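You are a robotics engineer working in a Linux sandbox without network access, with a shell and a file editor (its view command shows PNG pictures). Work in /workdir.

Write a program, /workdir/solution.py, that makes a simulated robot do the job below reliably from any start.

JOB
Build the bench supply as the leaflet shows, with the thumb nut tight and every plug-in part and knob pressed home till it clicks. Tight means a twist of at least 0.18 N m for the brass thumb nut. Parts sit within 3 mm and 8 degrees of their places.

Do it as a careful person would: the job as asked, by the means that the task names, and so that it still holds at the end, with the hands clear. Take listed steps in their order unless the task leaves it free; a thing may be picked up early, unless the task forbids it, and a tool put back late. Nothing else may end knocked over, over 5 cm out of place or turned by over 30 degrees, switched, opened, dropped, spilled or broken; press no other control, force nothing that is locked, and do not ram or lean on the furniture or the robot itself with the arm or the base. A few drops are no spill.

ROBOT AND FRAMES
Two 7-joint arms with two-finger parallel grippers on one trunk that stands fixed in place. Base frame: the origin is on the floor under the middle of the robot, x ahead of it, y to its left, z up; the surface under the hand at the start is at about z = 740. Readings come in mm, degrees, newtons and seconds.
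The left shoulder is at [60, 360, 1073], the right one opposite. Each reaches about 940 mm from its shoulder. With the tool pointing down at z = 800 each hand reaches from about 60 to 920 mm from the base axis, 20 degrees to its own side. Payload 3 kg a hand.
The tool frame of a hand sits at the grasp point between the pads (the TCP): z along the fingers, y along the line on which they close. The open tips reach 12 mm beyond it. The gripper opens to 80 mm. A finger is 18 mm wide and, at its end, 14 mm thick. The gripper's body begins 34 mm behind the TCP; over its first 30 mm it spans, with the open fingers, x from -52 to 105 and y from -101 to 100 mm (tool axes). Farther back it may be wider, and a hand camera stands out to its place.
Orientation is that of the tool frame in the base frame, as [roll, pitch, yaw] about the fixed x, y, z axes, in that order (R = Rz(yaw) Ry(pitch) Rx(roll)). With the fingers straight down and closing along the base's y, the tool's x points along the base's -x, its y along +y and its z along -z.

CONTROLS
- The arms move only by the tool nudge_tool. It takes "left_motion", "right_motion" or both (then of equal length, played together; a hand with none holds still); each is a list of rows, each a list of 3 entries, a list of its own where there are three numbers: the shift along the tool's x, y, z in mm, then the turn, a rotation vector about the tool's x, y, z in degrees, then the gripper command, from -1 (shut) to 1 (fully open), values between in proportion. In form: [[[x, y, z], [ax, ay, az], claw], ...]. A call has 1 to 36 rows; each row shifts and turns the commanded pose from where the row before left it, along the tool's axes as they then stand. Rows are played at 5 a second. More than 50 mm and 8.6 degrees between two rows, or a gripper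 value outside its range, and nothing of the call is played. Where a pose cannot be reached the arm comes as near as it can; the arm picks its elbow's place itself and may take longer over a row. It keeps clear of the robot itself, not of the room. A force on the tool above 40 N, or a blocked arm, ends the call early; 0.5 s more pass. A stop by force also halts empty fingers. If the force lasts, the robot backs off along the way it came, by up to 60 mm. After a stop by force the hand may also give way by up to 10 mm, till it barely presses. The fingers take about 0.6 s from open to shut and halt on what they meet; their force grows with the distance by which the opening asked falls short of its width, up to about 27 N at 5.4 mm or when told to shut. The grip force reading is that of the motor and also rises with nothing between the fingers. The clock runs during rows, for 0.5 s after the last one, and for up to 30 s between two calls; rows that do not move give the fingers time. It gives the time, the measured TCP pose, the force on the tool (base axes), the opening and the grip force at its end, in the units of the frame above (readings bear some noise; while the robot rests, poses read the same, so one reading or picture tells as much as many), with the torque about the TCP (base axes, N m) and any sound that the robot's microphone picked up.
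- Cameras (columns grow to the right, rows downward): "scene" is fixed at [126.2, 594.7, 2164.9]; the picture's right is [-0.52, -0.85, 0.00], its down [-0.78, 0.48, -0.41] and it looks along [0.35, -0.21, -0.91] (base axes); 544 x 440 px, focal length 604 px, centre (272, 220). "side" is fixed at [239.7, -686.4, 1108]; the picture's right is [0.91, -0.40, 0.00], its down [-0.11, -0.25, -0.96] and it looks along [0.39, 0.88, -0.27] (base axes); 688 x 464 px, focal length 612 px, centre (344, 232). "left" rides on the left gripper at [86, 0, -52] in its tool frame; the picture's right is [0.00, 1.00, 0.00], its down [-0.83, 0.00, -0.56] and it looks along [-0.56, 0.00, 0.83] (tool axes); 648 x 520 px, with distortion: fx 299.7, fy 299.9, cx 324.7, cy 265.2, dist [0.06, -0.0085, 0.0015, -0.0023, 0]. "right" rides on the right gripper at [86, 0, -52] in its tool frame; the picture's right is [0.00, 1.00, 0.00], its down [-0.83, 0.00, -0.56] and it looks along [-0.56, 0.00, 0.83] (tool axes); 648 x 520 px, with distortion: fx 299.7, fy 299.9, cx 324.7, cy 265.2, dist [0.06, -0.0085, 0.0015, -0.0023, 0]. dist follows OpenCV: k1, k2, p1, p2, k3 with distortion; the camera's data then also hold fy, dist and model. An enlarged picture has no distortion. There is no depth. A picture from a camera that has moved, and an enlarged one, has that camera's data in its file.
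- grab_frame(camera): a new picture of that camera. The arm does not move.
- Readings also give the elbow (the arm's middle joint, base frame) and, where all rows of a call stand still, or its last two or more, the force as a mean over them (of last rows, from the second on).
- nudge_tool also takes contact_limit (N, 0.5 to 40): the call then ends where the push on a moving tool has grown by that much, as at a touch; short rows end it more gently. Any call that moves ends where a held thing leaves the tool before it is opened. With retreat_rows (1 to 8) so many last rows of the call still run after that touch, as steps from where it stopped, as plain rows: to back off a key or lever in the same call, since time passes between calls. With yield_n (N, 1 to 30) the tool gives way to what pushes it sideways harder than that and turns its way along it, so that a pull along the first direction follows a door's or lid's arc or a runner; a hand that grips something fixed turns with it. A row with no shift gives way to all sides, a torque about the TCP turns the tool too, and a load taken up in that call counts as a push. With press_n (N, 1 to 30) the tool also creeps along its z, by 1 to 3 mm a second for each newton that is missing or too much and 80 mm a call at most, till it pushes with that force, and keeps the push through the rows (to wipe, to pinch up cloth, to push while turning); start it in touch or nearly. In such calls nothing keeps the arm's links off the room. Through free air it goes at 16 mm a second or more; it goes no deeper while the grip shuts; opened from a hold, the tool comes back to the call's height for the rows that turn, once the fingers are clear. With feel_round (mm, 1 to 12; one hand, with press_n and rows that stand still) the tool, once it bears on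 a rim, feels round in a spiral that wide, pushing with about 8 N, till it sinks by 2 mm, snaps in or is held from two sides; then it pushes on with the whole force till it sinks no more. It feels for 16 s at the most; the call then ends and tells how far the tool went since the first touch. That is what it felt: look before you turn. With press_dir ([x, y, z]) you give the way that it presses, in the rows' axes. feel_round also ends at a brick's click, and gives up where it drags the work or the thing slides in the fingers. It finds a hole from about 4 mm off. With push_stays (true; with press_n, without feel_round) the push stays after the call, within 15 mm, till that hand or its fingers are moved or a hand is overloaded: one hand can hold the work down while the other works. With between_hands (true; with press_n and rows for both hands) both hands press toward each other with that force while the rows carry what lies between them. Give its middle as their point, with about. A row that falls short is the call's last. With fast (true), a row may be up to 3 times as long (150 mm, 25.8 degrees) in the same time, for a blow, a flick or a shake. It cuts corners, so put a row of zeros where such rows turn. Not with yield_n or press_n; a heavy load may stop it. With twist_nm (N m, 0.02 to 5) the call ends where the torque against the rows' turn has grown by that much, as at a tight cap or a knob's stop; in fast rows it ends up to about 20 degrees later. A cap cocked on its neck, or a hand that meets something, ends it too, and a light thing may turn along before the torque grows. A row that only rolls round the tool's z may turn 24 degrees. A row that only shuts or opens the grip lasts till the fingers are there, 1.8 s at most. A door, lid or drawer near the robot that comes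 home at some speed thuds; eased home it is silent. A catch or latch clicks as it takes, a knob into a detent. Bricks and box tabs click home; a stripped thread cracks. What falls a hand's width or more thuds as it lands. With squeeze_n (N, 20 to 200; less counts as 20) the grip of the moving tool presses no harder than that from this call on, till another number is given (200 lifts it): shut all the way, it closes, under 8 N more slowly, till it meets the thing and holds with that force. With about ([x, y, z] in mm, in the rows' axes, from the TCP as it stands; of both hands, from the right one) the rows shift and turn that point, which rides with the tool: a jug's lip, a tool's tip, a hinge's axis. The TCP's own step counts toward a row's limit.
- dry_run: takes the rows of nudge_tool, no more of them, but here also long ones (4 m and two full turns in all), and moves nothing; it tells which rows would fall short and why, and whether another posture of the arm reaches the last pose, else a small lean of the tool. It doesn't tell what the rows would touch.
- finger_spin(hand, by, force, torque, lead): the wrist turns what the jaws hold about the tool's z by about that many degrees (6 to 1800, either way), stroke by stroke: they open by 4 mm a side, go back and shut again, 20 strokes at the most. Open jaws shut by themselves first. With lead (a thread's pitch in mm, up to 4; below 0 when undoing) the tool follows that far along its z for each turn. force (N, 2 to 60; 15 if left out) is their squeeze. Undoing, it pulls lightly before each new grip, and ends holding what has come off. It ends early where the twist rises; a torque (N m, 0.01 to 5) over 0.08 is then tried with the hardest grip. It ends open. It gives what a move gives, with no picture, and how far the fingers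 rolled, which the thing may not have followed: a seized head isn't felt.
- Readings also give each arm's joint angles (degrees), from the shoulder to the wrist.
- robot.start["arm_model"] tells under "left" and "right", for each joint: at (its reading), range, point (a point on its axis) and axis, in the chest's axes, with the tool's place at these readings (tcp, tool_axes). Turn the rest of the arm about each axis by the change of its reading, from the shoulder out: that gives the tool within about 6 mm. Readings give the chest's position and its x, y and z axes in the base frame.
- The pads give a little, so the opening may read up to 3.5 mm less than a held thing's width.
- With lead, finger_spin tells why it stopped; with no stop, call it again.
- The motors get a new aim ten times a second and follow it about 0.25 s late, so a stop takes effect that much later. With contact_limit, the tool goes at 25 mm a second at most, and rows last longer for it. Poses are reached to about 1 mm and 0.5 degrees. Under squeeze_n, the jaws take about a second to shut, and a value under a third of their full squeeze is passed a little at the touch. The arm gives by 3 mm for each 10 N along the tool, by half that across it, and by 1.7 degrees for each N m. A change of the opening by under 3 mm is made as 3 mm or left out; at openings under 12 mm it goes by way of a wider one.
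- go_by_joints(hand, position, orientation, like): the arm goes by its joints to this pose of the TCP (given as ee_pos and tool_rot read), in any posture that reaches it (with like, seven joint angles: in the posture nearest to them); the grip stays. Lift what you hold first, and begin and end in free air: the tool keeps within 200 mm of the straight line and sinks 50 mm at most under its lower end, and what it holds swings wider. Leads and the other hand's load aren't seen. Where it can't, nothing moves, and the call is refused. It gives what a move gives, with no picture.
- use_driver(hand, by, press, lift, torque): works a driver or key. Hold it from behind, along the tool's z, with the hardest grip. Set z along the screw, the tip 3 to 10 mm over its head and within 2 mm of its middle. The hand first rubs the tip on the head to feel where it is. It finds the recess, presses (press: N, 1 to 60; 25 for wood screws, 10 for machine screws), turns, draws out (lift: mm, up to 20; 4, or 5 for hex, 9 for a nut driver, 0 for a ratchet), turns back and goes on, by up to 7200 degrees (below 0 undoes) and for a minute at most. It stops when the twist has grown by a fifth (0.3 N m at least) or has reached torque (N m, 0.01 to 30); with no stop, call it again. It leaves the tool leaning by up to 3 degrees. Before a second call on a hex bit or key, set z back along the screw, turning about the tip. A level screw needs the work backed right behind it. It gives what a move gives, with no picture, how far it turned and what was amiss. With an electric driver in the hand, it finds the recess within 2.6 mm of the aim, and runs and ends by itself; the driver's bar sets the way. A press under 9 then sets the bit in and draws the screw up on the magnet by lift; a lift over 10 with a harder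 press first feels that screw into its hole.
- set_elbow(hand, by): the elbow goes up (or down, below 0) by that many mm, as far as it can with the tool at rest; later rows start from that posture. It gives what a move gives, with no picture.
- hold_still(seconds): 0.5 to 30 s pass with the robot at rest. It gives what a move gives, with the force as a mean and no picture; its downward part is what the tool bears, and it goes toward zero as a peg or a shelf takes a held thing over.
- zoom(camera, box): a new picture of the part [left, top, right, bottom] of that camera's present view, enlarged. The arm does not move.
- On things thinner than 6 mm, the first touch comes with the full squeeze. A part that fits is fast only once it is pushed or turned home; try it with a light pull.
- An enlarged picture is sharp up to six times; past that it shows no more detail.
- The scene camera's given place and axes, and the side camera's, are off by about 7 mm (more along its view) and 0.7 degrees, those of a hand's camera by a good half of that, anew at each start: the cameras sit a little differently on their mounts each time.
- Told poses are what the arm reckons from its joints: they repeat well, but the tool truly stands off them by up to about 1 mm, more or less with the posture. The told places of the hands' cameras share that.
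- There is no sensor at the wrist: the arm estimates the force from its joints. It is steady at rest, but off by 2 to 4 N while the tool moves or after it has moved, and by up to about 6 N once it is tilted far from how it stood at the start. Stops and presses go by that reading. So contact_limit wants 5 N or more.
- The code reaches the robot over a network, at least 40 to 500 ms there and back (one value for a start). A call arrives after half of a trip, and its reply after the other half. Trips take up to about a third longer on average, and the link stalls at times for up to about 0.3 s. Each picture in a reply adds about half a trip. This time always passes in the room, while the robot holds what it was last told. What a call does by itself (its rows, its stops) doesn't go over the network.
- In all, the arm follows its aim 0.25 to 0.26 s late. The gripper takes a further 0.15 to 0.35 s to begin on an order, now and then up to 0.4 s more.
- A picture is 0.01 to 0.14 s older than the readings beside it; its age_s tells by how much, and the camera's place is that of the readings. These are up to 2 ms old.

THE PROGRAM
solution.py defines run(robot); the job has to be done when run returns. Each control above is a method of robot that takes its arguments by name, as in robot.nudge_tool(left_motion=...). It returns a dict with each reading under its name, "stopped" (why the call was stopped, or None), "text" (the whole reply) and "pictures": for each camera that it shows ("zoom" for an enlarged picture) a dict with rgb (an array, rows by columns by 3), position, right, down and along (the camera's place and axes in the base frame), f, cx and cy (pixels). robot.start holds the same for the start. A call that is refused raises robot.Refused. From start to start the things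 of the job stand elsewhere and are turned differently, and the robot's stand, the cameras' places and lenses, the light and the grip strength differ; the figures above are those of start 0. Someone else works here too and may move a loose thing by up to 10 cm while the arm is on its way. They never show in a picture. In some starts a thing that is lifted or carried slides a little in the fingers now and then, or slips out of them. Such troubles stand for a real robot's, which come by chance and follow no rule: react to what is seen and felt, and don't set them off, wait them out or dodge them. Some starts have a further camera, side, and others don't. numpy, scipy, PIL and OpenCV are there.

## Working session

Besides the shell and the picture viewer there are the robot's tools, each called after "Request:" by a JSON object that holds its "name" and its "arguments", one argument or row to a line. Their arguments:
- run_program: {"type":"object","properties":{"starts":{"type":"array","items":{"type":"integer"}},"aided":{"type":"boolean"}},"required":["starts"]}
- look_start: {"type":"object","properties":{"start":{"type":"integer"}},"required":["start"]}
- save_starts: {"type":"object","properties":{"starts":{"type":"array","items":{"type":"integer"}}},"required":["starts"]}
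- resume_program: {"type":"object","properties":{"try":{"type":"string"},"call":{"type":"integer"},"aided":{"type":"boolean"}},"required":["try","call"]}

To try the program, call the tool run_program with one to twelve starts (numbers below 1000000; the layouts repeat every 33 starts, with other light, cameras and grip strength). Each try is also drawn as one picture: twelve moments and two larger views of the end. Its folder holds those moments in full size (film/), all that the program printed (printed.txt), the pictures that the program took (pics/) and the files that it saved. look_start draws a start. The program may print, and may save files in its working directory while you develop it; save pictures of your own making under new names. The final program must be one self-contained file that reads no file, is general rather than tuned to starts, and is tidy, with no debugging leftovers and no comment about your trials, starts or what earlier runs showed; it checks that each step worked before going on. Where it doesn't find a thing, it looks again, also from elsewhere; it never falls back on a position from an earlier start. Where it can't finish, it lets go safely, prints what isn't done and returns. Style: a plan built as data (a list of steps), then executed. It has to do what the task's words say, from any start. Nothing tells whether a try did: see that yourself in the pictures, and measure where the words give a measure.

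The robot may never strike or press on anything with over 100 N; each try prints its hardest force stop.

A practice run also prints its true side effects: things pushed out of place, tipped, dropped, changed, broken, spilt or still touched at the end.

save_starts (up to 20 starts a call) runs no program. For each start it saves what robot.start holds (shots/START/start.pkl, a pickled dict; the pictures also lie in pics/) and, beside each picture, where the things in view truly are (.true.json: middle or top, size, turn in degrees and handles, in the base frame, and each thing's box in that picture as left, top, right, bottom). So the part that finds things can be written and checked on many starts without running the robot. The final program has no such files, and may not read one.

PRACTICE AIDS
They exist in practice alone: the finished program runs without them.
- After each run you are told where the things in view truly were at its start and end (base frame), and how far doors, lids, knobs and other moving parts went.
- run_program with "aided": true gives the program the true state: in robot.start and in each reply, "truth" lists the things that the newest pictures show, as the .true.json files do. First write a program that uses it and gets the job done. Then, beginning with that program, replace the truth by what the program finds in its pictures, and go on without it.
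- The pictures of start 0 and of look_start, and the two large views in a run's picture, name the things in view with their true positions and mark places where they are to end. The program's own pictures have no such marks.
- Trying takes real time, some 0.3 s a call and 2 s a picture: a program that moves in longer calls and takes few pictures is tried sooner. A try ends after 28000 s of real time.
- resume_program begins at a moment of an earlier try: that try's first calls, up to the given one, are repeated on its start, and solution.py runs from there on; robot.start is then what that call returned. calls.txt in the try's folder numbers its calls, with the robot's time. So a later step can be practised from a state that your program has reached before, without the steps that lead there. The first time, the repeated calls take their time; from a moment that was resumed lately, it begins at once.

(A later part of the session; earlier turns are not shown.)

```bash
cd /workdir; cat src/j_steps.py src/k_look.py src/l_job.py
```

```text
# ---------------------------------------------------------------- the plan

@dataclass
class Step:
    """A part's place on the board, with the heights of its foot as it enters and once it is home."""
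    action: str
    kind: Kind
    place: tuple
    mouth: float
    floor: float
    most_lean: float = 35

    def seat(self, board):
        return board @ shift(*self.place, self.floor + self.kind.height / 2)


PLAN = [
    Step('lay', RING, (-103, 60), 52, 0),
    Step('lay', DISC, (-103, 60), 52, 28.3, 20),
    Step('screw', NUT, (-103, 60), 52, 40, 6),
    Step('press', FAN, (112, 60), 10, 0),
    Step('press', REGULATOR, (-20, 60), 8, 0),
    Step('press', REGULATOR, (45, 60), 8, 0),
    Step('press', RECTIFIER, (-118, -6), 5, 0),
    Step('press', CAPACITOR, (-72, -2), 7, 0),
    Step('press', CAPACITOR, (-32, -2), 7, 0),
    Step('press', CAPACITOR, (8, -2), 7, 0),
    Step('press', CAPACITOR, (48, -2), 7, 0),
    Step('press', RELAY, (87, -6), 8, 0),
    Step('press', RELAY, (125, -6), 8, 0),
    Step('press', RED_FUSE, (-122, -64), 13, 2),
    Step('press', BLUE_FUSE, (-88, -64), 13, 2),
    Step('press', YELLOW_FUSE, (-54, -64), 13, 2),
    Step('press', TERMINAL, (-10, -66), 8, 0),
    Step('press', TERMINAL, (34, -66), 8, 0),
    Step('press', RED_KNOB, (80, -66), 21, 9),
    Step('press', WHITE_KNOB, (122, -66), 21, 9),
]


# ---------------------------------------------------------------- keeping track of things

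SURVEY = {'left': [(-200, 0), (-200, 220), (-200, 400), (0, 400), (0, 250), (0, 30)],
          'right': [(-200, -430), (-200, -200), (-30, -250), (-30, -430)]}


def settled(kind, views, pose, ground):
    """A part's pose, laid flat if it all but lies flat on level ground."""
    if kind is RING and pose[2, 2] < 0:
        pose = pose @ turn(X, 180)
    ups = [sign * pose[:3, k] for k in range(3) for sign in (-1, 1)]
    if kind.round:
        ups = [pose[:3, 2], -pose[:3, 2], unit(Z - pose[2, 2] * pose[:3, 2])]
    up = max(ups, key=lambda up: up[2])
    flat = ground.drop(kind, np.array([frame((swing(up, Z) @ pose)[:3, :3], pose[:3, 3])]))[0]
    if angle(up, Z) > 6 or abs(flat[2, 3] - pose[2, 3]) > 2.5 or np.ptp(ground.under(carry(flat, 0.6 * kind.rim))) > 1:
        return pose
    return refine(kind.shape, views, flat, (2, 2, 0.3, 0.3, 0.3, 4), (1.5, 1, 0.7))[0]


class Lookout:
    """Keeps what is known of the bench true to what the hands' cameras show."""

    def __init__(self, bench, left, right):
        self.bench, self.left, self.right, self.mirages = bench, left, right, []

    def overlook(self, arm, x, y, height=345):
        """A whole picture from high above a place."""
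        pose = pointing(0, 15)
        pose[:3, 3] = [x, y, self.bench.table + height] - carry(pose, arm.camera.mount[:3, 3])
        arm.travel(pose)
        return arm.look()

    def sight_hand(self, arm):
        """Pictures of a hand's fingers, which give its camera's place roughly."""
        views = []
        for opening in (60, 14):
            arm.open(opening)
            views.append(arm.look(arm.pose[:3, 3], 40))
            views[-1].unhide()
        sight_fingers(views[0])
        return views

    def calibrate(self, arm, finger_views, yaws):
        """Fits a hand's camera to pictures of the board from all round."""
        bench, views = self.bench, []
        for yaw in yaws:
            pose = arm.vantage(bench.board[:3, 3], 290, 34, [yaw, yaw - 15, yaw + 15])
            if pose is not None:
                arm.travel(pose)
                views.append(bench.mask(arm.look(bench.board[:3, 3], 175), fittings=False))
        board, support = calibrate(finger_views, views, bench.board)
        if support < 0.55:
            raise Trouble(f'the {arm.side} camera does not make out the board')
        return board

    def set_up(self):
        """Finds the board, the mat and the leaflet, calibrates both cameras and finds the parts."""
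        bench, left, right = self.bench, self.left, self.right
        right.park()
        views = [self.overlook(left, 440, y) for y in (480, 270, 60)]
        left.camera.tint = views[1].bench_tint()
        fingers = self.sight_hand(left)
        bench.board, support = find_board(views, bench.table + 28)
        if support < 0.4:
            raise Trouble('the board is not in sight')
        bench.board = self.calibrate(left, fingers, (0, 80, 170, -80))
        for view in views:
            bench.mask(view).hide(BOARD.solids[:2], bench.board, 2)
        bench.mat = find_mat(views, bench.board)[0]
        left.park()
        right.camera.tint = self.overlook(right, 440, -100).bench_tint()
        self.calibrate(right, self.sight_hand(right), (10, 50, 90, 130))
        views = self.survey()
        for view in views:
            view.hide(BOARD.solids[:2], bench.board, 2)
        bench.mat = find_mat(views, bench.board)[0]
        leaflet, support = find_leaflet(views, bench.mat)
        bench.leaflet = leaflet if support > 0.35 else bench.mat @ LEAFLET_ON_MAT
        self.identify(views)

    def survey(self, offset=(0, 0), height=345):
        """Pictures of the whole bench."""
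        views = []
        for arm in (self.right, self.left):
            arm.other.park()
            for spot in SURVEY[arm.side]:
                with suppress(Trouble):
                    views.append(self.overlook(arm, *(self.bench.mat[:2, 3] + spot + offset), height))
        return views

    def identify(self, views, corners=None, on_board=False):
        """Looks through pictures for the parts whose places are not known."""
        bench = self.bench
        lost = [part for part in bench.parts if part.pose is None and part not in (self.left.load, self.right.load)]
        for view in views:
            bench.mask(view).keep(TABLE_TOP, bench.mat)
            if not on_board:
                view.hide(BOARD.solids[:2], bench.board)
        if corners is None:
            corners = bench.mat[:2, 3] - [360, 590], bench.mat[:2, 3] + [340, 570]
        kinds = [part.kind for part in lost]
        for sighting in find_parts(kinds, views, corners, bench.ground(), self.mirages):
            next(part for part in lost if part.kind is sighting.kind and part.pose is None).pose = sighting.pose

    def search_near(self, point):
        """Looks round a place for parts that are lost."""
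        arm = self.nearest(point)
        arm.other.park()
        views = []
        for aside in (-35, 35):
            pose = arm.vantage(point, 290, 15, arm.bearing(point) + np.array([aside, 0, -aside]))
            if pose is not None:
                arm.travel(pose)
                views.append(arm.look(point, 190))
        self.identify(views, (point[:2] - 170, point[:2] + 170), on_board=True)

    def nearest(self, point):
        return min((self.left, self.right), key=lambda arm: np.linalg.norm(point - arm.linkage.points[0]))

    def examine(self, part, views):
        """Fits a loose part to the last of some close pictures, and to all if it has not moved.

        Gives the pictures that still hold."""
        bench, point = self.bench, part.pose[:3, 3]
        views, ground = [bench.mask(view, part, point) for view in views], bench.ground()
        sighting = search_part(part.kind, views[-1:], point, ground, part.pose)
        moved = np.linalg.norm(sighting.pose[:3, 3] - point) > 5
        if sighting.firmness < (1.15 if moved else 0.92 if part.tries < 2 else 0.75):
            part.pose = None
            self.mirages += [(part.kind, point)] * (part.tries > 1)
            self.search_near(point)
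            raise Trouble(f'the {part.kind.name} is not where it was seen')
        if moved or len(views) == 1:
            views = views[-1:]
        else:
            sighting = search_part(part.kind, views, point, ground, sighting.pose)
        part.pose = settled(part.kind, views, sighting.pose, ground)
        return views

    def inspect(self, arm, part, yaw):
        """A close picture of a loose part, from aside of a given heading."""
        point = part.pose[:3, 3]
        pose = arm.vantage(point, 170, 25, [*(yaw + np.array([60, -60, 30, -30, 0])), arm.bearing(point)])
        if pose is None:
            return []
        arm.travel(pose)
        return [arm.look(point, part.kind.radius + 30)]

    def gauge(self, arm, spread, views=()):
        """Measures how a hand holds its part."""
        kind, guess = arm.load.kind, arm.pose @ arm.hold
        views = [self.bench.mask(view, at=guess[:3, 3]) for view in views or [arm.look(guess[:3, 3], kind.radius + 12)]]
        sighting = search_held(kind, views, guess, arm.pose, spread)
        wider = search_held(kind, views, guess, arm.pose, (5, 1, 5, 8, 25, 8))
        if wider.firmness > sighting.firmness + 0.08 and wider.support > sighting.support:
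            sighting = wider
        arm.hold = inverse(arm.pose) @ sighting.pose
        return sighting

    def check_board(self, view):
        """Fits the board to a close picture of the left hand; looks for it anew if it has moved."""
        bench, left = self.bench, self.left
        bench.mask(view, fittings=False)
        if left.load:
            view.hide(left.load.kind.shape.solids, left.pose @ left.hold, 1.5)
        pose, support = refine(BOARD, [view], bench.board, (2, 2, 1.5, 0.3, 0.3, 0.6), (2.5, 1.5, 0.9, 0.6, 0.4))
        return pose, support

    def is_home(self, part, seat):
        """Whether a picture of the left hand shows a part at its seat; else its place is forgotten."""
        view = self.bench.mask(self.left.look(seat[:3, 3], part.kind.radius + 20), part, seat[:3, 3])
        pose, support = refine(part.kind.shape, [view], seat, (1, 1, 2, 2, 2, 2), (2.5, 1.5, 1, 0.7))
        return support, pose


# ---------------------------------------------------------------- doing the job

class Job:
    """Carries out the steps of a plan."""

    def __init__(self, robot, plan):
        readings, self.bench = dict(robot.start), Bench([step.kind for step in plan])
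        self.left, self.right = (Arm(robot, side, readings, self.bench) for side in ('left', 'right'))
        self.left.other, self.right.other = self.right, self.left
        self.lookout = Lookout(self.bench, self.left, self.right)

    def planner(self, step, part):
        return Planner(self.left, self.right, step, step.seat(self.bench.board), self.bench.obstacles(part))

    def choose(self, kind):
        """A loose part of a kind; it is looked for if none is known."""
        for offset, height in (((0, 0), 345), ((40, -60), 280), ((-40, 40), 280), (None, None)):
            parts = [part for part in self.bench.placed() if part.kind is kind and not part.seated]
            if parts:
                return min(parts, key=lambda part: part.tries)
            if offset:
                self.lookout.identify(self.lookout.survey(offset, height), on_board=any(offset))
        raise Missing(f'no {kind.name} is to be seen')

    def carry_out(self, step):
        """Brings a part home, by whatever move comes next from where it is."""
        for _ in range(14):
            arm = self.left if self.left.load else self.right if self.right.load else None
            try:
                if arm is None:
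                    self.pick(step, self.choose(step.kind))
                    continue
                planner, grasp = self.planner(step, arm.load), grasp_held(arm)
                if arm is self.left and planner.fit(grasp):
                    return self.fit(step, planner)
                if arm is self.right and planner.offer(grasp):
                    self.hand_over(planner)
                else:
                    self.put_down(arm, planner)
            except Trouble as trouble:
                print(f'{step.kind.name}: {trouble}')
                self.recover()
        raise Missing('too many tries')

    def recover(self):
        """Gets the hands clear, and looks for a part that has left one."""
        for arm in (self.left, self.right):
            with suppress(Trouble):
                arm.play(arm.still(2))
                point = arm.pose[:3, 3]
                lost = arm.load and arm.opening < 3
                if lost:
                    arm.load = None
                if self.bench.obstacles().room(arm.pose, arm.boxes(), 15) < 15:
                    arm.rise(50)
                if lost:
                    self.lookout.search_near(np.r_[point[:2], self.bench.table + 15])

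    def pick(self, step, part):
        lookout, ground, planner = self.lookout, self.bench.ground(), self.planner(step, part)
        part.tries += 1
        choice = planner.pick(part.pose, ground)
        arm = choice.arm if choice else lookout.nearest(part.pose[:3, 3])
        arm.other.park()
        views = lookout.inspect(arm, part, heading(choice.tool) + 180 if choice else arm.bearing(part.pose[:3, 3]))
        for _ in range(3):
            if views:
                views = lookout.examine(part, views[-2:])
            choice = planner.pick(part.pose, ground)
            if not choice:
                raise Trouble('there is no way to take it')
            hover = choice.tool @ shift(0, 0, -HOVER)
            if choice.arm is arm and np.all(np.array(gap(arm.pose, hover)) < (20, 20)):
                break
            arm = choice.arm
            arm.other.park()
            arm.open(choice.grasp.width + SLACK + 10)
            arm.travel(hover)
            views.append(arm.look(part.pose[:3, 3], part.kind.radius + 25))
        self.take(arm, choice.tool, choice.grasp.width)
        arm.load, arm.hold, part.pose = part, inverse(arm.pose) @ part.pose, None
        arm.rise(HOVER)
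        lookout.gauge(arm, (2, 0.4, 2, 1, 6, 1) if choice.grasp.entry != 'other' else (3, 1, 3, 12, 12, 8))

    def take(self, arm, tool, width):
        """Moves a hand along its fingers to a pose, and shuts it on something of a given width."""
        arm.open(width + SLACK)
        arm.line_up(tool @ shift(0, 0, -24), tool[:3, 2], 0.6)
        try:
            if arm.touch(tool) > 2.5:
                raise Trouble('the fingers met something')
            arm.shut()
            if not max(3, 0.7 * width - 4) < arm.opening < width + 3:
                raise Trouble(f'the jaws shut to {arm.opening:.0f} mm instead of {width:.0f} mm')
        except Trouble:
            arm.open(width + SLACK)
            arm.back_off(HOVER)
            raise

    def hand_over(self, planner):
        """Passes the part from the right hand to the left one, which takes it from its top."""
        left, right = self.left, self.right
        offer = planner.offer(grasp_held(right))
        left.park()
        right.travel(offer.giver)
        self.lookout.gauge(right, (2, 0.4, 2, 1, 6, 1))
        offer = planner.offer(grasp_held(right))
        if not offer:
            raise Trouble('it has moved in the fingers')
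        right.travel(offer.giver)
        left.open(offer.grasp.width + SLACK)
        left.travel(offer.tool @ shift(0, 0, -HOVER))
        guess = right.pose @ right.hold
        view = self.bench.mask(left.look(guess[:3, 3], planner.kind.radius + 12), at=guess[:3, 3])
        view.hide(finger_solids(right.opening), right.pose, 1.5)
        seen = search_held(planner.kind, [view], guess, left.pose, (1.5, 1.5, 1.5, 1.5, 1.5, 1.5)).pose
        self.take(left, seen @ offer.grasp.pose, offer.grasp.width)
        left.load, left.hold, right.load = right.load, inverse(left.pose) @ seen, None
        right.open(right.opening + SLACK + 2)
        right.back_off(HOVER)
        right.park()
        self.lookout.gauge(left, (1.5, 0.4, 1.5, 1, 3, 1))

    def put_down(self, arm, planner):
        """Sets the part down where it can be taken better."""
        choice = planner.put_down(arm, grasp_held(arm), self.bench.ground())
        if not choice:
            raise Trouble('there is no place to put it down')
        arm.other.park()
        arm.travel(shift(0, 0, 30) @ choice.tool)
        arm.touch(choice.tool, 6)
        part, arm.load = arm.load, None
        part.pose = arm.pose @ arm.hold
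        arm.open(arm.opening + SLACK + 2)
        arm.back_off(HOVER)

    def fit(self, step, planner):
        """Lines the part up over its place, and puts it home."""
        left, bench, part = self.left, self.bench, self.left.load
        self.right.park()
        choice = planner.fit(grasp_held(left))
        way = inverse(step.seat(bench.board)) @ choice.tool @ left.hold
        travel = step.mouth - step.floor
        left.travel(shift(0, 0, travel + 12) @ choice.tool)
        view = left.look()
        self.lookout.gauge(left, (1.5, 0.3, 1.5, 0.7, 3, 0.7), [view])
        board, support = self.lookout.check_board(view)
        seat = step.seat(board) @ way
        home = seat @ inverse(left.hold)
        left.line_up(shift(0, 0, travel + 2.5) @ home, -Z, 0.25)
        left.clicked = False
        if left.touch(home, 7) > travel - 2:
            left.press(12, 1, feel_round=3)
            if gap(left.pose, home)[0] > travel - 2:
                left.rise(15)
                raise Trouble('it does not enter')
        getattr(self, step.action)(home)
        part.pose, part.seated, left.load = seat, True, None
        left.open(choice.grasp.width + SLACK)
        left.back_off(HOVER)
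        self.lookout.is_home(part, seat)

    def lay(self, home):
        if gap(self.left.pose, home)[0] > 1.5:
            self.left.press(8, 1)

    def press(self, home):
        for force in (22, 30):
            if not self.left.clicked:
                self.left.press(force, 2)
        if not self.left.clicked:
            print('NO CLICK')

    def screw(self, home):
        left = self.left
        left.press(6, 1)
        start, turned = left.pose[2, 3], 0
        for _ in range(6):
            reply = left.call('finger_spin', hand='left', by=1800, force=15, torque=0.28, lead=1.0)
            turned += reply['fingers rolled']
            if reply['stopped']:
                break
            height = max(start - turned / 360, home[2, 3])
            left.line_up(frame((swing(left.pose[:3, 2], -Z) @ left.pose)[:3, :3], [*home[:2, 3], height]), -Z, 0.5)


def run(robot):
    job = Job(robot, PLAN)
    job.lookout.set_up()
    for step in PLAN:
        job.carry_out(step)
```

```bash
cd /workdir; cat build.py mk.py dev/hook.py dev/replay.py dev/lg.sh dev/ed.py dev/tools.py; ls runs; ls dev
```

```text
import glob, sys
src=''.join(open(f).read() for f in sorted(glob.glob('/workdir/src/*.py')))
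open('/workdir/dev/lib.py','w').write(src)
if len(sys.argv)>1:
    extra=''.join('\n\n'+open(f).read() for f in sys.argv[1:] if f!='final')
    open('/workdir/solution.py','w').write(src+extra)
"""mk.py [last=N] [resume=RUN:CALL] [extra.py ...] -> solution.py with the dev hook"""
import sys, pickle, base64, zlib, subprocess, glob
a=dict(x.split('=') for x in sys.argv[1:] if '=' in x); extra=[x for x in sys.argv[1:] if '=' not in x]
subprocess.run(['python3','/workdir/build.py','/workdir/dev/hook.py',*extra],check=True)
tail=f"\nLAST={a.get('last',99)}\n"
if 'resume' in a:
    r,c=a['resume'].split(':'); d=pickle.load(open(glob.glob(f'/workdir/runs/{r}*/dev.pkl')[0],'rb'))
    blob=base64.b64encode(zlib.compress(pickle.dumps(dict(state=d['states'][int(c)],start=d['start'])))).decode()
    tail+=f"RESUME=pickle.loads(zlib.decompress(base64.b64decode('{blob}')))\n"
open('/workdir/solution.py','a').write(tail)
# ======== dev hook
import pickle, time, io, base64, zlib, sys, traceback
np.set_printoptions(precision=1, suppress=True, linewidth=200)
class DEV: n=0; job=None; views=[]; t0=time.time(); last=None; verbose=False; pics=0; events=[]; truth={}
NAME={'ring transformer':'ring transformer','clamp disc':'clamp disc','brass thumb nut':'thumb nut','finned regulator':'regulator','fan cassette':'fan','blue capacitor':'capacitor','square rectifier':'rectifier','orange relay':'relay','red blade fuse':'red fuse','blue blade fuse':'blue fuse','yellow blade fuse':'yellow fuse'}
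LOG=open('log.txt','w')
_print=print
def log(*a): _print(f'[{DEV.n}]',*a,file=LOG,flush=True)
def say(*a): _print(f'[{DEV.n}]',*a); log(*a)
class Proxy:
    def __init__(s,robot,start): s.robot=robot; s.start=start; s.Refused=robot.Refused
    def __getattr__(s,name):
        f=getattr(s.robot,name)
        def g(**k):
            r=f(**k); DEV.n+=1
            if r.get('truth'): DEV.truth=r['truth']
            if name!='zoom':
                h=k.get('hand') or ('left' if 'left_motion' in k else 'right')
                o={a:(np.round(b,2).tolist() if a=='press_dir' else b) for a,b in k.items() if 'motion' not in a}
                extra=[l for l in r['text'].split('\n') if l.strip() and not l.startswith(('stopped','left_','right_','chest','t:','left joints','right joints'))]
                log(f"   {name} {h} n{len(k.get(h+'_motion',[]))} {o or ''} t{r['t']:.0f} p{np.array(r[h+'_ee_pos'])} r{np.array(r[h+'_tool_rot'])} F{np.array(r[h+'_wrist_force'])} o{r[h+'_opening']} g{r[h+'_grasp_force']}",r['stopped'] or '',' | '.join(extra))
            else: DEV.pics+=1
            return r
        return g
def overlay(v,items,g=0.7):
    im=(255*(v.rgb/255.)**g).astype(np.uint8); im[v.free==0]=(im[v.free==0]*0.6).astype(np.uint8)
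    for shape,pose,col in items:
        sh,_=shape.edges_from((inverse(pose)@v.pose)[:3,3]); P=carry(pose,shape.edge[sh]); P=P[carry(inverse(v.pose),P)[:,2]>10]
        for u in v.project(P):
            if abs(u).max()<5000: cv2.circle(im,tuple(np.int32((u+.5)*16-8)),14,col,-1,cv2.LINE_AA,4)
    return im
def snap(name,views,items):
    for i,v in enumerate(views): cv2.imwrite(f'o{DEV.n:04d}_{name.replace(" ","")}{i}.jpg',overlay(v,items)[:,:,::-1],[1,85])
def err(kind,pose,axes=None):
    c=[t for t in DEV.truth if NAME.get(t['name'])==kind.name]
    if not c: return ''
    t=min(c,key=lambda t:np.linalg.norm(pose[:3,3]-t['centre'])); e=pose[:3,3]-t['centre']
    if axes is not None: e=e@axes[:3,:3]
    return f"err{e} tilt {angle(pose[:3,2],Z):.1f}/{t['tilt']}"
_look=Arm.look
def look(self,*a,**k):
    v=_look(self,*a,**k); v.n=DEV.n
    DEV.views.append(dict(n=DEV.n,side=self.side,tool=v.tool,opening=v.opening,lens=v.lens,mount=self.camera.mount,tint=self.camera.tint,truth=DEV.truth,other=self.other.pose,other_opening=self.other.opening)); return v
Arm.look=look
def event(what,**k): DEV.events.append(dict(what=what,n=DEV.n,**k))
_held=search_held
def search_held(kind,views,guess,tool,spread):
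    t=time.time(); s=_held(kind,views,guess,tool,spread)
    d=step_of(inverse(frame(tool[:3,:3],guess[:3,3]))@s.pose@inverse(guess)@frame(tool[:3,:3],guess[:3,3]))
    log(f'held {kind.name} {s.quality:.2f}/{s.support:.2f} moved {d}',err(kind,s.pose,tool),f'{time.time()-t:.1f}s')
    event('held',kind=kind.name,views=[v.n for v in views],guess=guess,tool=tool,spread=spread,pose=s.pose,state=state())
    snap('held_'+kind.name,views,[(kind.shape,s.pose,(255,0,255))]); return s
_examine=Lookout.examine
_search=search_part
def search_part(kind,views,spot,ground,guess=None):
    s=_search(kind,views,spot,ground,guess)
    if guess is not None:
        log(f'part {kind.name} {s.quality:.2f}/{s.support:.2f} at {s.pose[:3,3]} moved {np.array(gap(guess,s.pose))}',err(kind,s.pose)); snap('part_'+kind.name,views[-1:],[(kind.shape,s.pose,(255,0,255))])
        event('part',kind=kind.name,views=[v.n for v in views],guess=guess,pose=s.pose,state=state())
    return s
def examine(self,part,views):
    r=_examine(self,part,views); log('  settled',part.pose[:3,3],err(part.kind,part.pose)); return r
Lookout.examine=examine
_find=find_parts
def find_parts(kinds,views,corners,ground,mirages):
    t=time.time(); T=_find(kinds,views,corners,ground,mirages)
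    log(f'find {len(T)}/{len(kinds)} {time.time()-t:.0f}s:','; '.join(f'{s.kind.name[:9]} {s.worth:.2f} {s.pose[:3,3].round()} t{angle(s.pose[:3,2],Z):.0f}' for s in T))
    event('find',kinds=[k.name for k in kinds],views=[v.n for v in views],corners=corners,state=state())
    snap('find',views,[(s.kind.shape,s.pose,(255,0,255)) for s in T]); return T
def wrap(obj,name,show):
    f=obj[name] if isinstance(obj,dict) else getattr(obj,name)
    def g(*a,**k):
        t=time.time(); r=f(*a,**k); log(name,show(r,*a,**k),f'{time.time()-t:.1f}s'); return r
    if isinstance(obj,dict): obj[name]=g
    else: setattr(obj,name,g)
def pz(p): return 'None' if p is None else f'{p[:3,3]} yaw {heading(p):.1f}'
for nm in ('calibrate','find_board','find_mat','find_leaflet'): wrap(globals(),nm,lambda r,*a:f'{pz(r[0])} {r[1]:.2f}')
wrap(globals(),'sight_fingers',lambda r,v:f'{r:.2f} {v.camera.mount[:3,3]}')
_cb=Lookout.check_board
def check_board(self,view):
    r=_cb(self,view); log('board',pz(r[0]),f'{r[1]:.2f}'); snap('board',[view],[(BOARD,r[0],(255,0,255))]); event('board',views=[view.n],pose=r[0],state=state()); return r
Lookout.check_board=check_board
_ih=Lookout.is_home
def is_home(self,part,seat):
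    r=_ih(self,part,seat); log('home',part.kind.name,f'{r[0]:.2f}',step_of(inverse(seat)@r[1]),err(part.kind,seat)); event('home',kind=part.kind.name,views=[DEV.n],seat=seat,state=state()); return r
Lookout.is_home=is_home
def ch(c): return 'NONE' if not c else f'{c.arm.side} {c.grasp.entry} w{c.grasp.width:.0f} lean{angle(c.tool[:3,2],-Z):.0f} c{c.cost:.1f} at {c.tool[:3,3]} g{c.grasp.pose[:3,3]}'
_pick=Planner.pick
def ppick(self,pose,ground,*a,**k):
    t=time.time(); c=_pick(self,pose,ground,*a,**k)
    if not a: log('plan pick',ch(c),f'{time.time()-t:.1f}s')
    return c
Planner.pick=ppick
wrap(Planner,'put_down',lambda r,*a:ch(r))
def state():
    j=DEV.job; b=j.bench
    return dict(board=b.board,mat=b.mat,leaflet=b.leaflet,parts=[{k:v for k,v in vars(p).items() if k!='kind'} for p in b.parts],
      arms=[dict(mount=a.camera.mount,tint=a.camera.tint,claw=a.claw,hold=a.hold,load=b.parts.index(a.load) if a.load else None) for a in (j.left,j.right)],n=DEV.n,step=DEV.step,readings={k:v for k,v in j.left.readings.items() if k.startswith(('left_','right_'))})
STATES={}; DEV.step=0
def dump(): pickle.dump(dict(states=STATES,views=DEV.views,events=DEV.events,start=DEV.start),open('dev.pkl','wb'))
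def stage(name):
    f=getattr(Job,name)
    def g(self,*a,**k):
        STATES[DEV.n]=state(); log('==',name,PLAN[DEV.step].kind.name if DEV.step<len(PLAN) else '',f'real {time.time()-DEV.t0:.0f}s'); return f(self,*a,**k)
    setattr(Job,name,g)
for nm in ('pick','hand_over','put_down','fit','recover'): stage(nm)
_co=Job.carry_out
def carry_out(self,step):
    DEV.step=[s is step for s in PLAN].index(True)
    if DEV.step<FIRST: return
    if DEV.step>=LAST: raise SystemExit
    try: return _co(self,step)
    finally: dump()
Job.carry_out=carry_out
_init=Job.__init__
def init(self,*a): _init(self,*a); DEV.job=self
Job.__init__=init
_run=run
FIRST,LAST,RESUME=0,99,None
def print(*a): say(*a)
def restore(self):
    j=DEV.job; b=j.bench; s=RESUME['state']; b.board,b.mat,b.leaflet=s['board'],s['mat'],s['leaflet']
    for p,d in zip(b.parts,s['parts']): vars(p).update(d)
    for a,d in zip((j.left,j.right),s['arms']):
        a.camera.mount,a.camera.tint,a.claw,a.hold=d['mount'],d['tint'],d['claw'],d['hold']; a.load=None if d['load'] is None else b.parts[d['load']]
        a.readings.update({k:v for k,v in DEV.now.items() if k!='pictures'})
    j.left.play(j.left.still(1))
def run(robot):
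    global FIRST
    start=robot.start; DEV.now=start
    if RESUME:
        start=RESUME['start']; DEV.n=RESUME['state']['n']; FIRST=RESUME['state']['step']; Lookout.set_up=restore
        for p in start['pictures'].values(): p['rgb']=np.zeros(p['shape'],np.uint8)
    DEV.start={**start,'pictures':{k:{**{a:b for a,b in p.items() if a!='rgb'},'shape':p['rgb'].shape} for k,p in start['pictures'].items()}}
    try: _run(Proxy(robot,start))
    except SystemExit: pass
    except Exception: say(traceback.format_exc()[-900:])
    finally: dump(); say(f'real {time.time()-DEV.t0:.0f}s, {DEV.pics} pictures')
from tools import *
KINDS={s.kind.name:s.kind for s in PLAN}
class Run:
    def __init__(s,name):
        s.dir=glob.glob(f'/workdir/runs/{name}*')[0]; s.d=pickle.load(open(s.dir+'/dev.pkl','rb')); s.info={v['n']:v for v in s.d['views']}; s.events=s.d['events']; s.states=s.d['states']
        s.files=dict(zip(sorted(s.info),sorted(glob.glob(s.dir+'/pics/*_zoom.png'),key=lambda f:int(f.split('/')[-1].split('_')[0]))[-len(s.info):]))
    def bench(s,st):
        b=Bench([x.kind for x in PLAN]); b.board,b.mat,b.leaflet=st['board'],st['mat'],st['leaflet']
        for p,d in zip(b.parts,st['parts']): vars(p).update(d)
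        return b
    def view(s,n,st=None):
        i=s.info[n]; a=st['arms'][i['side']=='right'] if st else i
        L=i['lens']; v=View(dict(rgb=np.ascontiguousarray(cv2.imread(s.files[n])[:,:,::-1]),f=L[0,0],cx=L[0,2],cy=L[1,2]),Camera(a['mount'],a['tint']),i['tool'],i['opening']); v.n=n; v.info=i; return v
    def job(s,st):
        start=dict(s.d['start']); start['pictures']={k:{**p,'rgb':np.zeros(p['shape'],np.uint8)} for k,p in start['pictures'].items()}
        class R: pass
        r=R(); r.start=start; j=Job(r,PLAN); b=j.bench; b.board,b.mat,b.leaflet=st['board'],st['mat'],st['leaflet']
        for p,d in zip(b.parts,st['parts']): vars(p).update(d)
        for a,d in zip((j.left,j.right),st['arms']):
            a.camera.mount,a.camera.tint,a.claw,a.hold=d['mount'],d['tint'],d['claw'],d['hold']; a.load=None if d['load'] is None else b.parts[d['load']]
            if 'readings' in st: a.readings.update(st['readings'])
        return j
    def ev(s,what,n=None): return [e for e in s.events if e['what']==what and (n is None or e['n']==n)]
#!/bin/bash
# lg.sh RUN FROM TO : log without plain moves
awk -v a=${2:-0} -v b=${3:-99999} '{n=substr($1,2)+0} n>=a && n<=b' /workdir/runs/$1*/log.txt | grep -vE "^\[[0-9]+\] +nudge_tool (left|right) n[0-9]+  t.* g[-0-9.]+ *$" | sed -e 's/; the commanded pose now lies on the row.s line, as far along as the tool got//' -e 's/the force on the tool changed by as much as was asked/CONTACT/g' -e 's/nudge_tool //' -e 's/  */ /g' | cut -c1-${W:-400}
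import os,re; os.chdir('/workdir')
def sub(f,a,b):
    s=open(f).read(); assert a in s,(f,a); open(f,'w').write(s.replace(a,b))
def method(f,name,new):
    """replace a def (method or function) by new text"""
    s=open(f).read(); m=re.search(r'^( *)def '+name+r'\(',s,re.M); ind=m.group(1)
    e=re.search(r'^\n*(?= {0,%d}\S)'%len(ind),s[s.index('\n',m.end())+1:],re.M)
    rest=s[s.index('\n',m.end())+1:]
    lines=rest.split('\n'); k=0
    while k<len(lines) and (not lines[k].strip() or len(lines[k])-len(lines[k].lstrip())>len(ind)): k+=1
    while k and not lines[k-1].strip(): k-=1
    open(f,'w').write(s[:m.start()]+new.strip('\n')+'\n'+'\n'.join(lines[k:]))
import sys; sys.path.insert(0,'/workdir/dev')
from lib import *
import pickle, glob, time, json
from mont import mont
np.set_printoptions(precision=2,suppress=True,linewidth=170)
def start_of(n): return pickle.load(open(f'/workdir/shots/{n}/start.pkl','rb'))
def toolpose(r,h): return frame(Rotation.from_euler('xyz',r[h+'_tool_rot'],degrees=True).as_matrix(),r[h+'_ee_pos'])
def told_pose(p): return frame(Rotation.from_matrix(np.transpose([p['right'],p['down'],p['along']])).as_matrix(),p['position'])
def new_camera(h='left',n=0):
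    r=start_of(n); return Camera(inverse(toolpose(r,h))@told_pose(r['pictures'][h]))
def load(f,cam,opening=80):
    p=pickle.load(open(f,'rb'))
    h=p.get('hand') or min(p['tool'],key=lambda h:np.linalg.norm(p['tool'][h][0]-p['position']))
    cam=cam[h] if isinstance(cam,dict) else cam
    v=View(p,cam,p['tool'] if isinstance(p['tool'],np.ndarray) else frame(*p['tool'][h][::-1]),p['opening'] if 'opening' in p else p['open'][h]); v.hand=h; v.p=p; v.name=f; return v
def overlay(v,items,s=1,g=0.7,dim=True,crop=None):
    im=(255*(v.rgb/255.)**g).astype(np.uint8)
    if dim: im[v.free==0]=(im[v.free==0]*0.6).astype(np.uint8)
    im=cv2.resize(im,None,fx=s,fy=s,interpolation=cv2.INTER_CUBIC)
    for it in items:
        shape,pose=it[:2]; col=it[2] if len(it)>2 else (255,0,255)
        sh,_=shape.edges_from((inverse(pose)@v.pose)[:3,3])
        P=carry(pose,shape.edge[sh]); P=P[carry(inverse(v.pose),P)[:,2]>10]
        for u in v.project(P):
            if abs(u).max()<5000: cv2.circle(im,tuple(np.int32((u+.5)*s*16-8)),16,col,-1,cv2.LINE_AA,4)
    if crop is not None:
        c,r=crop; u=v.project(c)*s; d=r*v.lens[0,0]/carry(inverse(v.pose),c)[2]*s
        M=np.array([[260/d,0,324-u[0]*260/d],[0,260/d,260-u[1]*260/d]]); im=cv2.warpAffine(im,M,(648,520))
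    return im
def tpose(t):
    return shift(t['centre'])@turn(Z,t['yaw'])

def fit_params(make,par,free,cases,reaches=(1.2,0.8,0.5,0.4),doubt=(3,3,3,5,5,5),step=1.0):
    """cases: list of [views, pose]; fits shape parameters and the poses"""
    from scipy.spatial import cKDTree
    for reach in reaches:
        S=Shape(make(par),step,6); Sd=[Shape(make({**par,k:par[k]+0.05}),step,30) for k in free]
        trees=[cKDTree(np.c_[s.edge,abs(s.along)*3,(s.left+s.right)*2]) for s in Sd]; t0=cKDTree(S.edge)
        R=[];J=[]
        for ci,c in enumerate(cases):
            for v in c[0]:
                seen=inverse(v.pose)@c[1]; P,px,nm,n=v.match(S,seen,reach)
                if not len(P): continue
                f=lambda Q,T=seen:((v.pixels(carry(T,Q))-px)*nm).sum(1)
                r=f(P); j=np.zeros((len(r),len(free)+6*len(cases))); i0=t0.query(P)[1]
                for k,(s,t) in enumerate(zip(Sd,trees)):
                    i=t.query(np.c_[P,abs(S.along[i0])*3,(S.left+S.right)[i0]*2])[1]; d=s.edge[i]-P; d-=s.along[i]*(d*s.along[i]).sum(1)[:,None]
                    d[np.linalg.norm(d,axis=1)>0.12]=0; j[:,k]=(f(P+d)-r)/0.05
                for k in range(6): j[:,len(free)+6*ci+k]=(f(P,seen@nudged(np.eye(6)[k]*0.01))-r)/0.01
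                R.append(r);J.append(j)
        R=np.concatenate(R);J=np.vstack(J);dx=np.zeros(J.shape[1]); pri=np.r_[np.full(len(free),1.),np.tile(np.array(doubt,float)**-2,len(cases))]
        for _ in range(8):
            w=3/(1+((R+J@dx)/(0.25*reach+0.03))**2); dx=-np.linalg.solve(J.T*w@J+np.diag(pri),J.T*w@R)
        for k,d in zip(free,dx): par[k]=par[k]+d
        for ci,c in enumerate(cases): c[1]=c[1]@nudged(dx[len(free)+6*ci:][:6])
    print({k:round(float(v),2) for k,v in par.items()},'med %.3f'%np.median(abs(R+J@dx)),len(R))
    return par

def centred(solids):
    c=np.vstack([s.corners for s in solids]); return [s.moved(shift(0,0,-c[:,2].max()/2)) for s in solids]
NAME={'ring transformer':'ring transformer','clamp disc':'clamp disc','brass thumb nut':'thumb nut','finned regulator':'regulator','fan cassette':'fan','blue capacitor':'capacitor','square rectifier':'rectifier','orange relay':'relay','red blade fuse':'red fuse','blue blade fuse':'blue fuse','yellow blade fuse':'yellow fuse'}
ALL=[RING,DISC,NUT,FAN]+[REGULATOR]*2+[CAPACITOR]*4+[RECTIFIER]+[RELAY]*2+[RED_FUSE,BLUE_FUSE,YELLOW_FUSE]+[TERMINAL]*2+[RED_KNOB,WHITE_KNOB]
def report(taken,sightings,T):
    for s in taken:
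        c=[(np.linalg.norm(s.pose[:3,3]-t['centre']),t['tilt']) for t in T if NAME.get(t['name'])==s.kind.name]
        e=min(c) if c else (np.nan,np.nan); rival=max([o.quality+.3*o.support for o in sightings if not any(overlap(o.kind,o.pose,q.kind,q.pose) for q in taken if q.kind is o.kind) and (o.kind is s.kind or overlap(o.kind,o.pose,s.kind,s.pose))]+[0])
        print('%s %.2f/%.2f(%.2f|%.2f) e%.1f t%d/%.0f'%(s.kind.name[:9],s.quality,s.support,s.quality+.3*s.support,rival,e[0],angle(s.pose[:3,2],Z),e[1]),end='; ')
    print()
002_start1
003_start0
004_start0
005_start0
006_start0
007_start0
007_start1
007_start5
007_start6
008_start0
009_start0
010_start0
011_start0
012_start0
012_start1
012_start2
012_start5
base.py
board_par.json
calL.npy
calR.npy
calib.py
cases.pkl
collect1.py
colours.pkl
ed.py
hook.py
lg.sh
lib.py
meas.py
meas_board.py
mont.py
mounts.pkl
mounts2.pkl
plan_test.py
poses0.pkl
reach.py
replay.py
room_overlay.py
t.py
tools.py
world0.pkl
world6.pkl
x_prec.py
```

```bash
cd /workdir; ls runs/012_start0 | head -20; ls runs/012_start0/film; ls runs/012_start0/*.png; for s in 0 1 2 5; do echo; cat runs/012_start$s/printed.txt | cut -c1-160 | head -20; done; cat shots/0/pics/*scene.true.json | head -60
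```

```text
calls.txt
dev.pkl
film
film.png
log.txt
o0056_find0.jpg
o0056_find1.jpg
o0056_find2.jpg
o0056_find3.jpg
o0056_find4.jpg
o0056_find5.jpg
o0056_find6.jpg
o0056_find7.jpg
o0056_find8.jpg
o0056_find9.jpg
o0058_part_ringtransformer0.jpg
o0061_part_ringtransformer0.jpg
o0063_part_ringtransformer0.jpg
o0071_held_ringtransformer0.jpg
o0073_board0.jpg
00_0s.png
01_48s.png
02_76s.png
03_140s.png
04_207s.png
05_419s.png
06_517s.png
07_720s.png
08_1016s.png
09_1332s.png
10_1496s.png
11_1703s.png
runs/012_start0/film.png

[653] blue fuse: there is no way to take it
[656] blue fuse: there is no way to take it
[659] blue fuse: there is no way to take it
[662] blue fuse: there is no way to take it
[665] blue fuse: there is no way to take it
[668] blue fuse: there is no way to take it
[671] blue fuse: there is no way to take it
[674] blue fuse: there is no way to take it
[677] blue fuse: there is no way to take it
[680] blue fuse: there is no way to take it
[683] blue fuse: there is no way to take it
[686] blue fuse: there is no way to take it
[689] blue fuse: there is no way to take it
[692] blue fuse: there is no way to take it
[694] Traceback (most recent call last):
  File "solution.py", line 2089, in run
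    try: _run(Proxy(robot,start))
         ~~~~^^^^^^^^^^^^^^^^^^^^
  File "solution.py", line 1952, in run
    job.carry_out(step)

[90] thumb nut: there is no way to take it
[93] thumb nut: there is no way to take it
[96] thumb nut: there is no way to take it
[99] thumb nut: there is no way to take it
[102] thumb nut: there is no way to take it
[105] thumb nut: there is no way to take it
[109] thumb nut: there is no way to take it
[112] thumb nut: there is no way to take it
[115] thumb nut: there is no way to take it
[118] thumb nut: there is no way to take it
[122] thumb nut: there is no way to take it
[125] thumb nut: there is no way to take it
[128] thumb nut: there is no way to take it
[131] thumb nut: there is no way to take it
[133] Traceback (most recent call last):
  File "solution.py", line 2089, in run
    try: _run(Proxy(robot,start))
         ~~~~^^^^^^^^^^^^^^^^^^^^
  File "solution.py", line 1952, in run
    job.carry_out(step)

[285] rectifier: it does not enter
[327] rectifier: it does not enter
[368] Traceback (most recent call last):
  File "solution.py", line 2089, in run
    try: _run(Proxy(robot,start))
         ~~~~^^^^^^^^^^^^^^^^^^^^
  File "solution.py", line 1952, in run
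    job.carry_out(step)
    ~~~~~~~~~~~~~^^^^^^
  File "solution.py", line 2066, in carry_out
    try: return _co(self,step)
                ~~~^^^^^^^^^^^
  File "solution.py", line 1804, in carry_out
    raise Missing('too many tries')
<run_path>.Missing: too many tries

[368] real 1090s, 85 pictures

[215] regulator: it has moved in the fingers
[393] Traceback (most recent call last):
  File "solution.py", line 2089, in run
    try: _run(Proxy(robot,start))
         ~~~~^^^^^^^^^^^^^^^^^^^^
  File "solution.py", line 1952, in run
    job.carry_out(step)
    ~~~~~~~~~~~~~^^^^^^
  File "solution.py", line 2066, in carry_out
    try: return _co(self,step)
                ~~~^^^^^^^^^^^
  File "solution.py", line 1804, in carry_out
    raise Missing('too many tries')
<run_path>.Missing: too many tries

[393] real 1230s, 100 pictures
{"time_s": 0.0, "things": [{"name": "supply chassis", "centre": [616.0, 244.0, 786.0], "size": [292.0, 202.0, 68.0], "yaw": -90.0, "tilt": 0, "foot_top_z": [752.0, 820.0], "box": [208, 175, 349, 238]}, {"name": "ring transformer", "centre": [762.0, 639.0, 766.0], "size": [56.0, 56.0, 28.0], "yaw": -91.0, "tilt": 0, "foot_top_z": [752.0, 780.0], "box": [97, 252, 121, 276]}, {"name": "clamp disc", "centre": [507.0, 661.0, 753.0], "size": [46.0, 46.0, 12.0], "yaw": -36.0, "tilt": 18, "foot_top_z": [737.0, 769.0], "box": [142, 349, 160, 369]}, {"name": "brass thumb nut", "centre": [673.0, 688.0, 747.0], "size": [28.0, 28.0, 15.0], "yaw": -153.0, "tilt": 0, "foot_top_z": [740.0, 755.0], "box": [102, 300, 115, 312]}, {"name": "finned regulator", "centre": [746.0, 296.0, 763.0], "size": [40.0, 22.0, 40.0], "yaw": 84.0, "tilt": 90, "foot_top_z": [752.0, 774.0], "box": [223, 192, 241, 202]}, {"name": "finned regulator", "centre": [442.0, -42.0, 751.0],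 "size": [40.0, 22.0, 40.0], "yaw": -120.0, "tilt": 90, "foot_top_z": [740.0, 762.0], "box": [401, 224, 420, 242]}, {"name": "fan cassette", "centre": [671.0, -48.0, 761.0], "size": [18.0, 54.0, 64.0], "yaw": 102.0, "tilt": 90, "foot_top_z": [752.0, 770.0], "box": [345, 148, 368, 178]}, {"name": "square rectifier", "centre": [839.0, 561.0, 748.0], "size": [28.0, 28.0, 16.0], "yaw": 34.0, "tilt": 0, "foot_top_z": [740.0, 756.0], "box": [117, 219, 133, 234]}, {"name": "blue capacitor", "centre": [577.0, 635.0, 763.0], "size": [22.0, 22.0, 36.0], "yaw": 113.0, "tilt": 90, "foot_top_z": [752.0, 774.0], "box": [137, 318, 154, 335]}, {"name": "blue capacitor", "centre": [435.0, 622.0, 751.0], "size": [22.0, 22.0, 36.0], "yaw": -53.0, "tilt": 90, "foot_top_z": [736.0, 766.0], "box": [171, 370, 189, 384]}, {"name": "blue capacitor", "centre": [614.0, 587.0, 763.0], "size": [22.0, 22.0, 36.0], "yaw": 114.0, "tilt": 90, "foot_top_z": [749.0, 777.0], "box": [148, 295, 165, 311]}, {"name": "blue capacitor", "centre": [655.0, 486.0, 763.0], "size": [22.0, 22.0, 36.0], "yaw": -127.0, "tilt": 90, "foot_top_z": [751.0, 775.0], "box": [180, 260, 191, 276]}, {"name": "orange relay", "centre": [819.0, -51.0, 750.0], "size": [20.0, 26.0, 34.0], "yaw": -4.0, "tilt": 90, "foot_top_z": [740.0, 760.0], "box": [322, 116, 336, 132]}, {"name": "orange relay", "centre": [793.0, -188.0, 750.0], "size": [20.0, 26.0, 34.0], "yaw": 136.0, "tilt": 90, "foot_top_z": [740.0, 760.0], "box": [369, 101, 381, 117]}, {"name": "red blade fuse", "centre": [487.0, 514.0, 755.0], "size": [10.0, 30.0, 32.0], "yaw": -180.0, "tilt": 117, "foot_top_z": [740.0, 770.0], "box": [203, 325, 217, 340]}, {"name": "blue blade fuse", "centre": [472.0, 187.0, 745.0], "size": [10.0, 30.0, 32.0], "yaw": -68.0, "tilt": 88, "foot_top_z":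 [739.0, 750.0], "box": [323, 268, 336, 278]}]}
```

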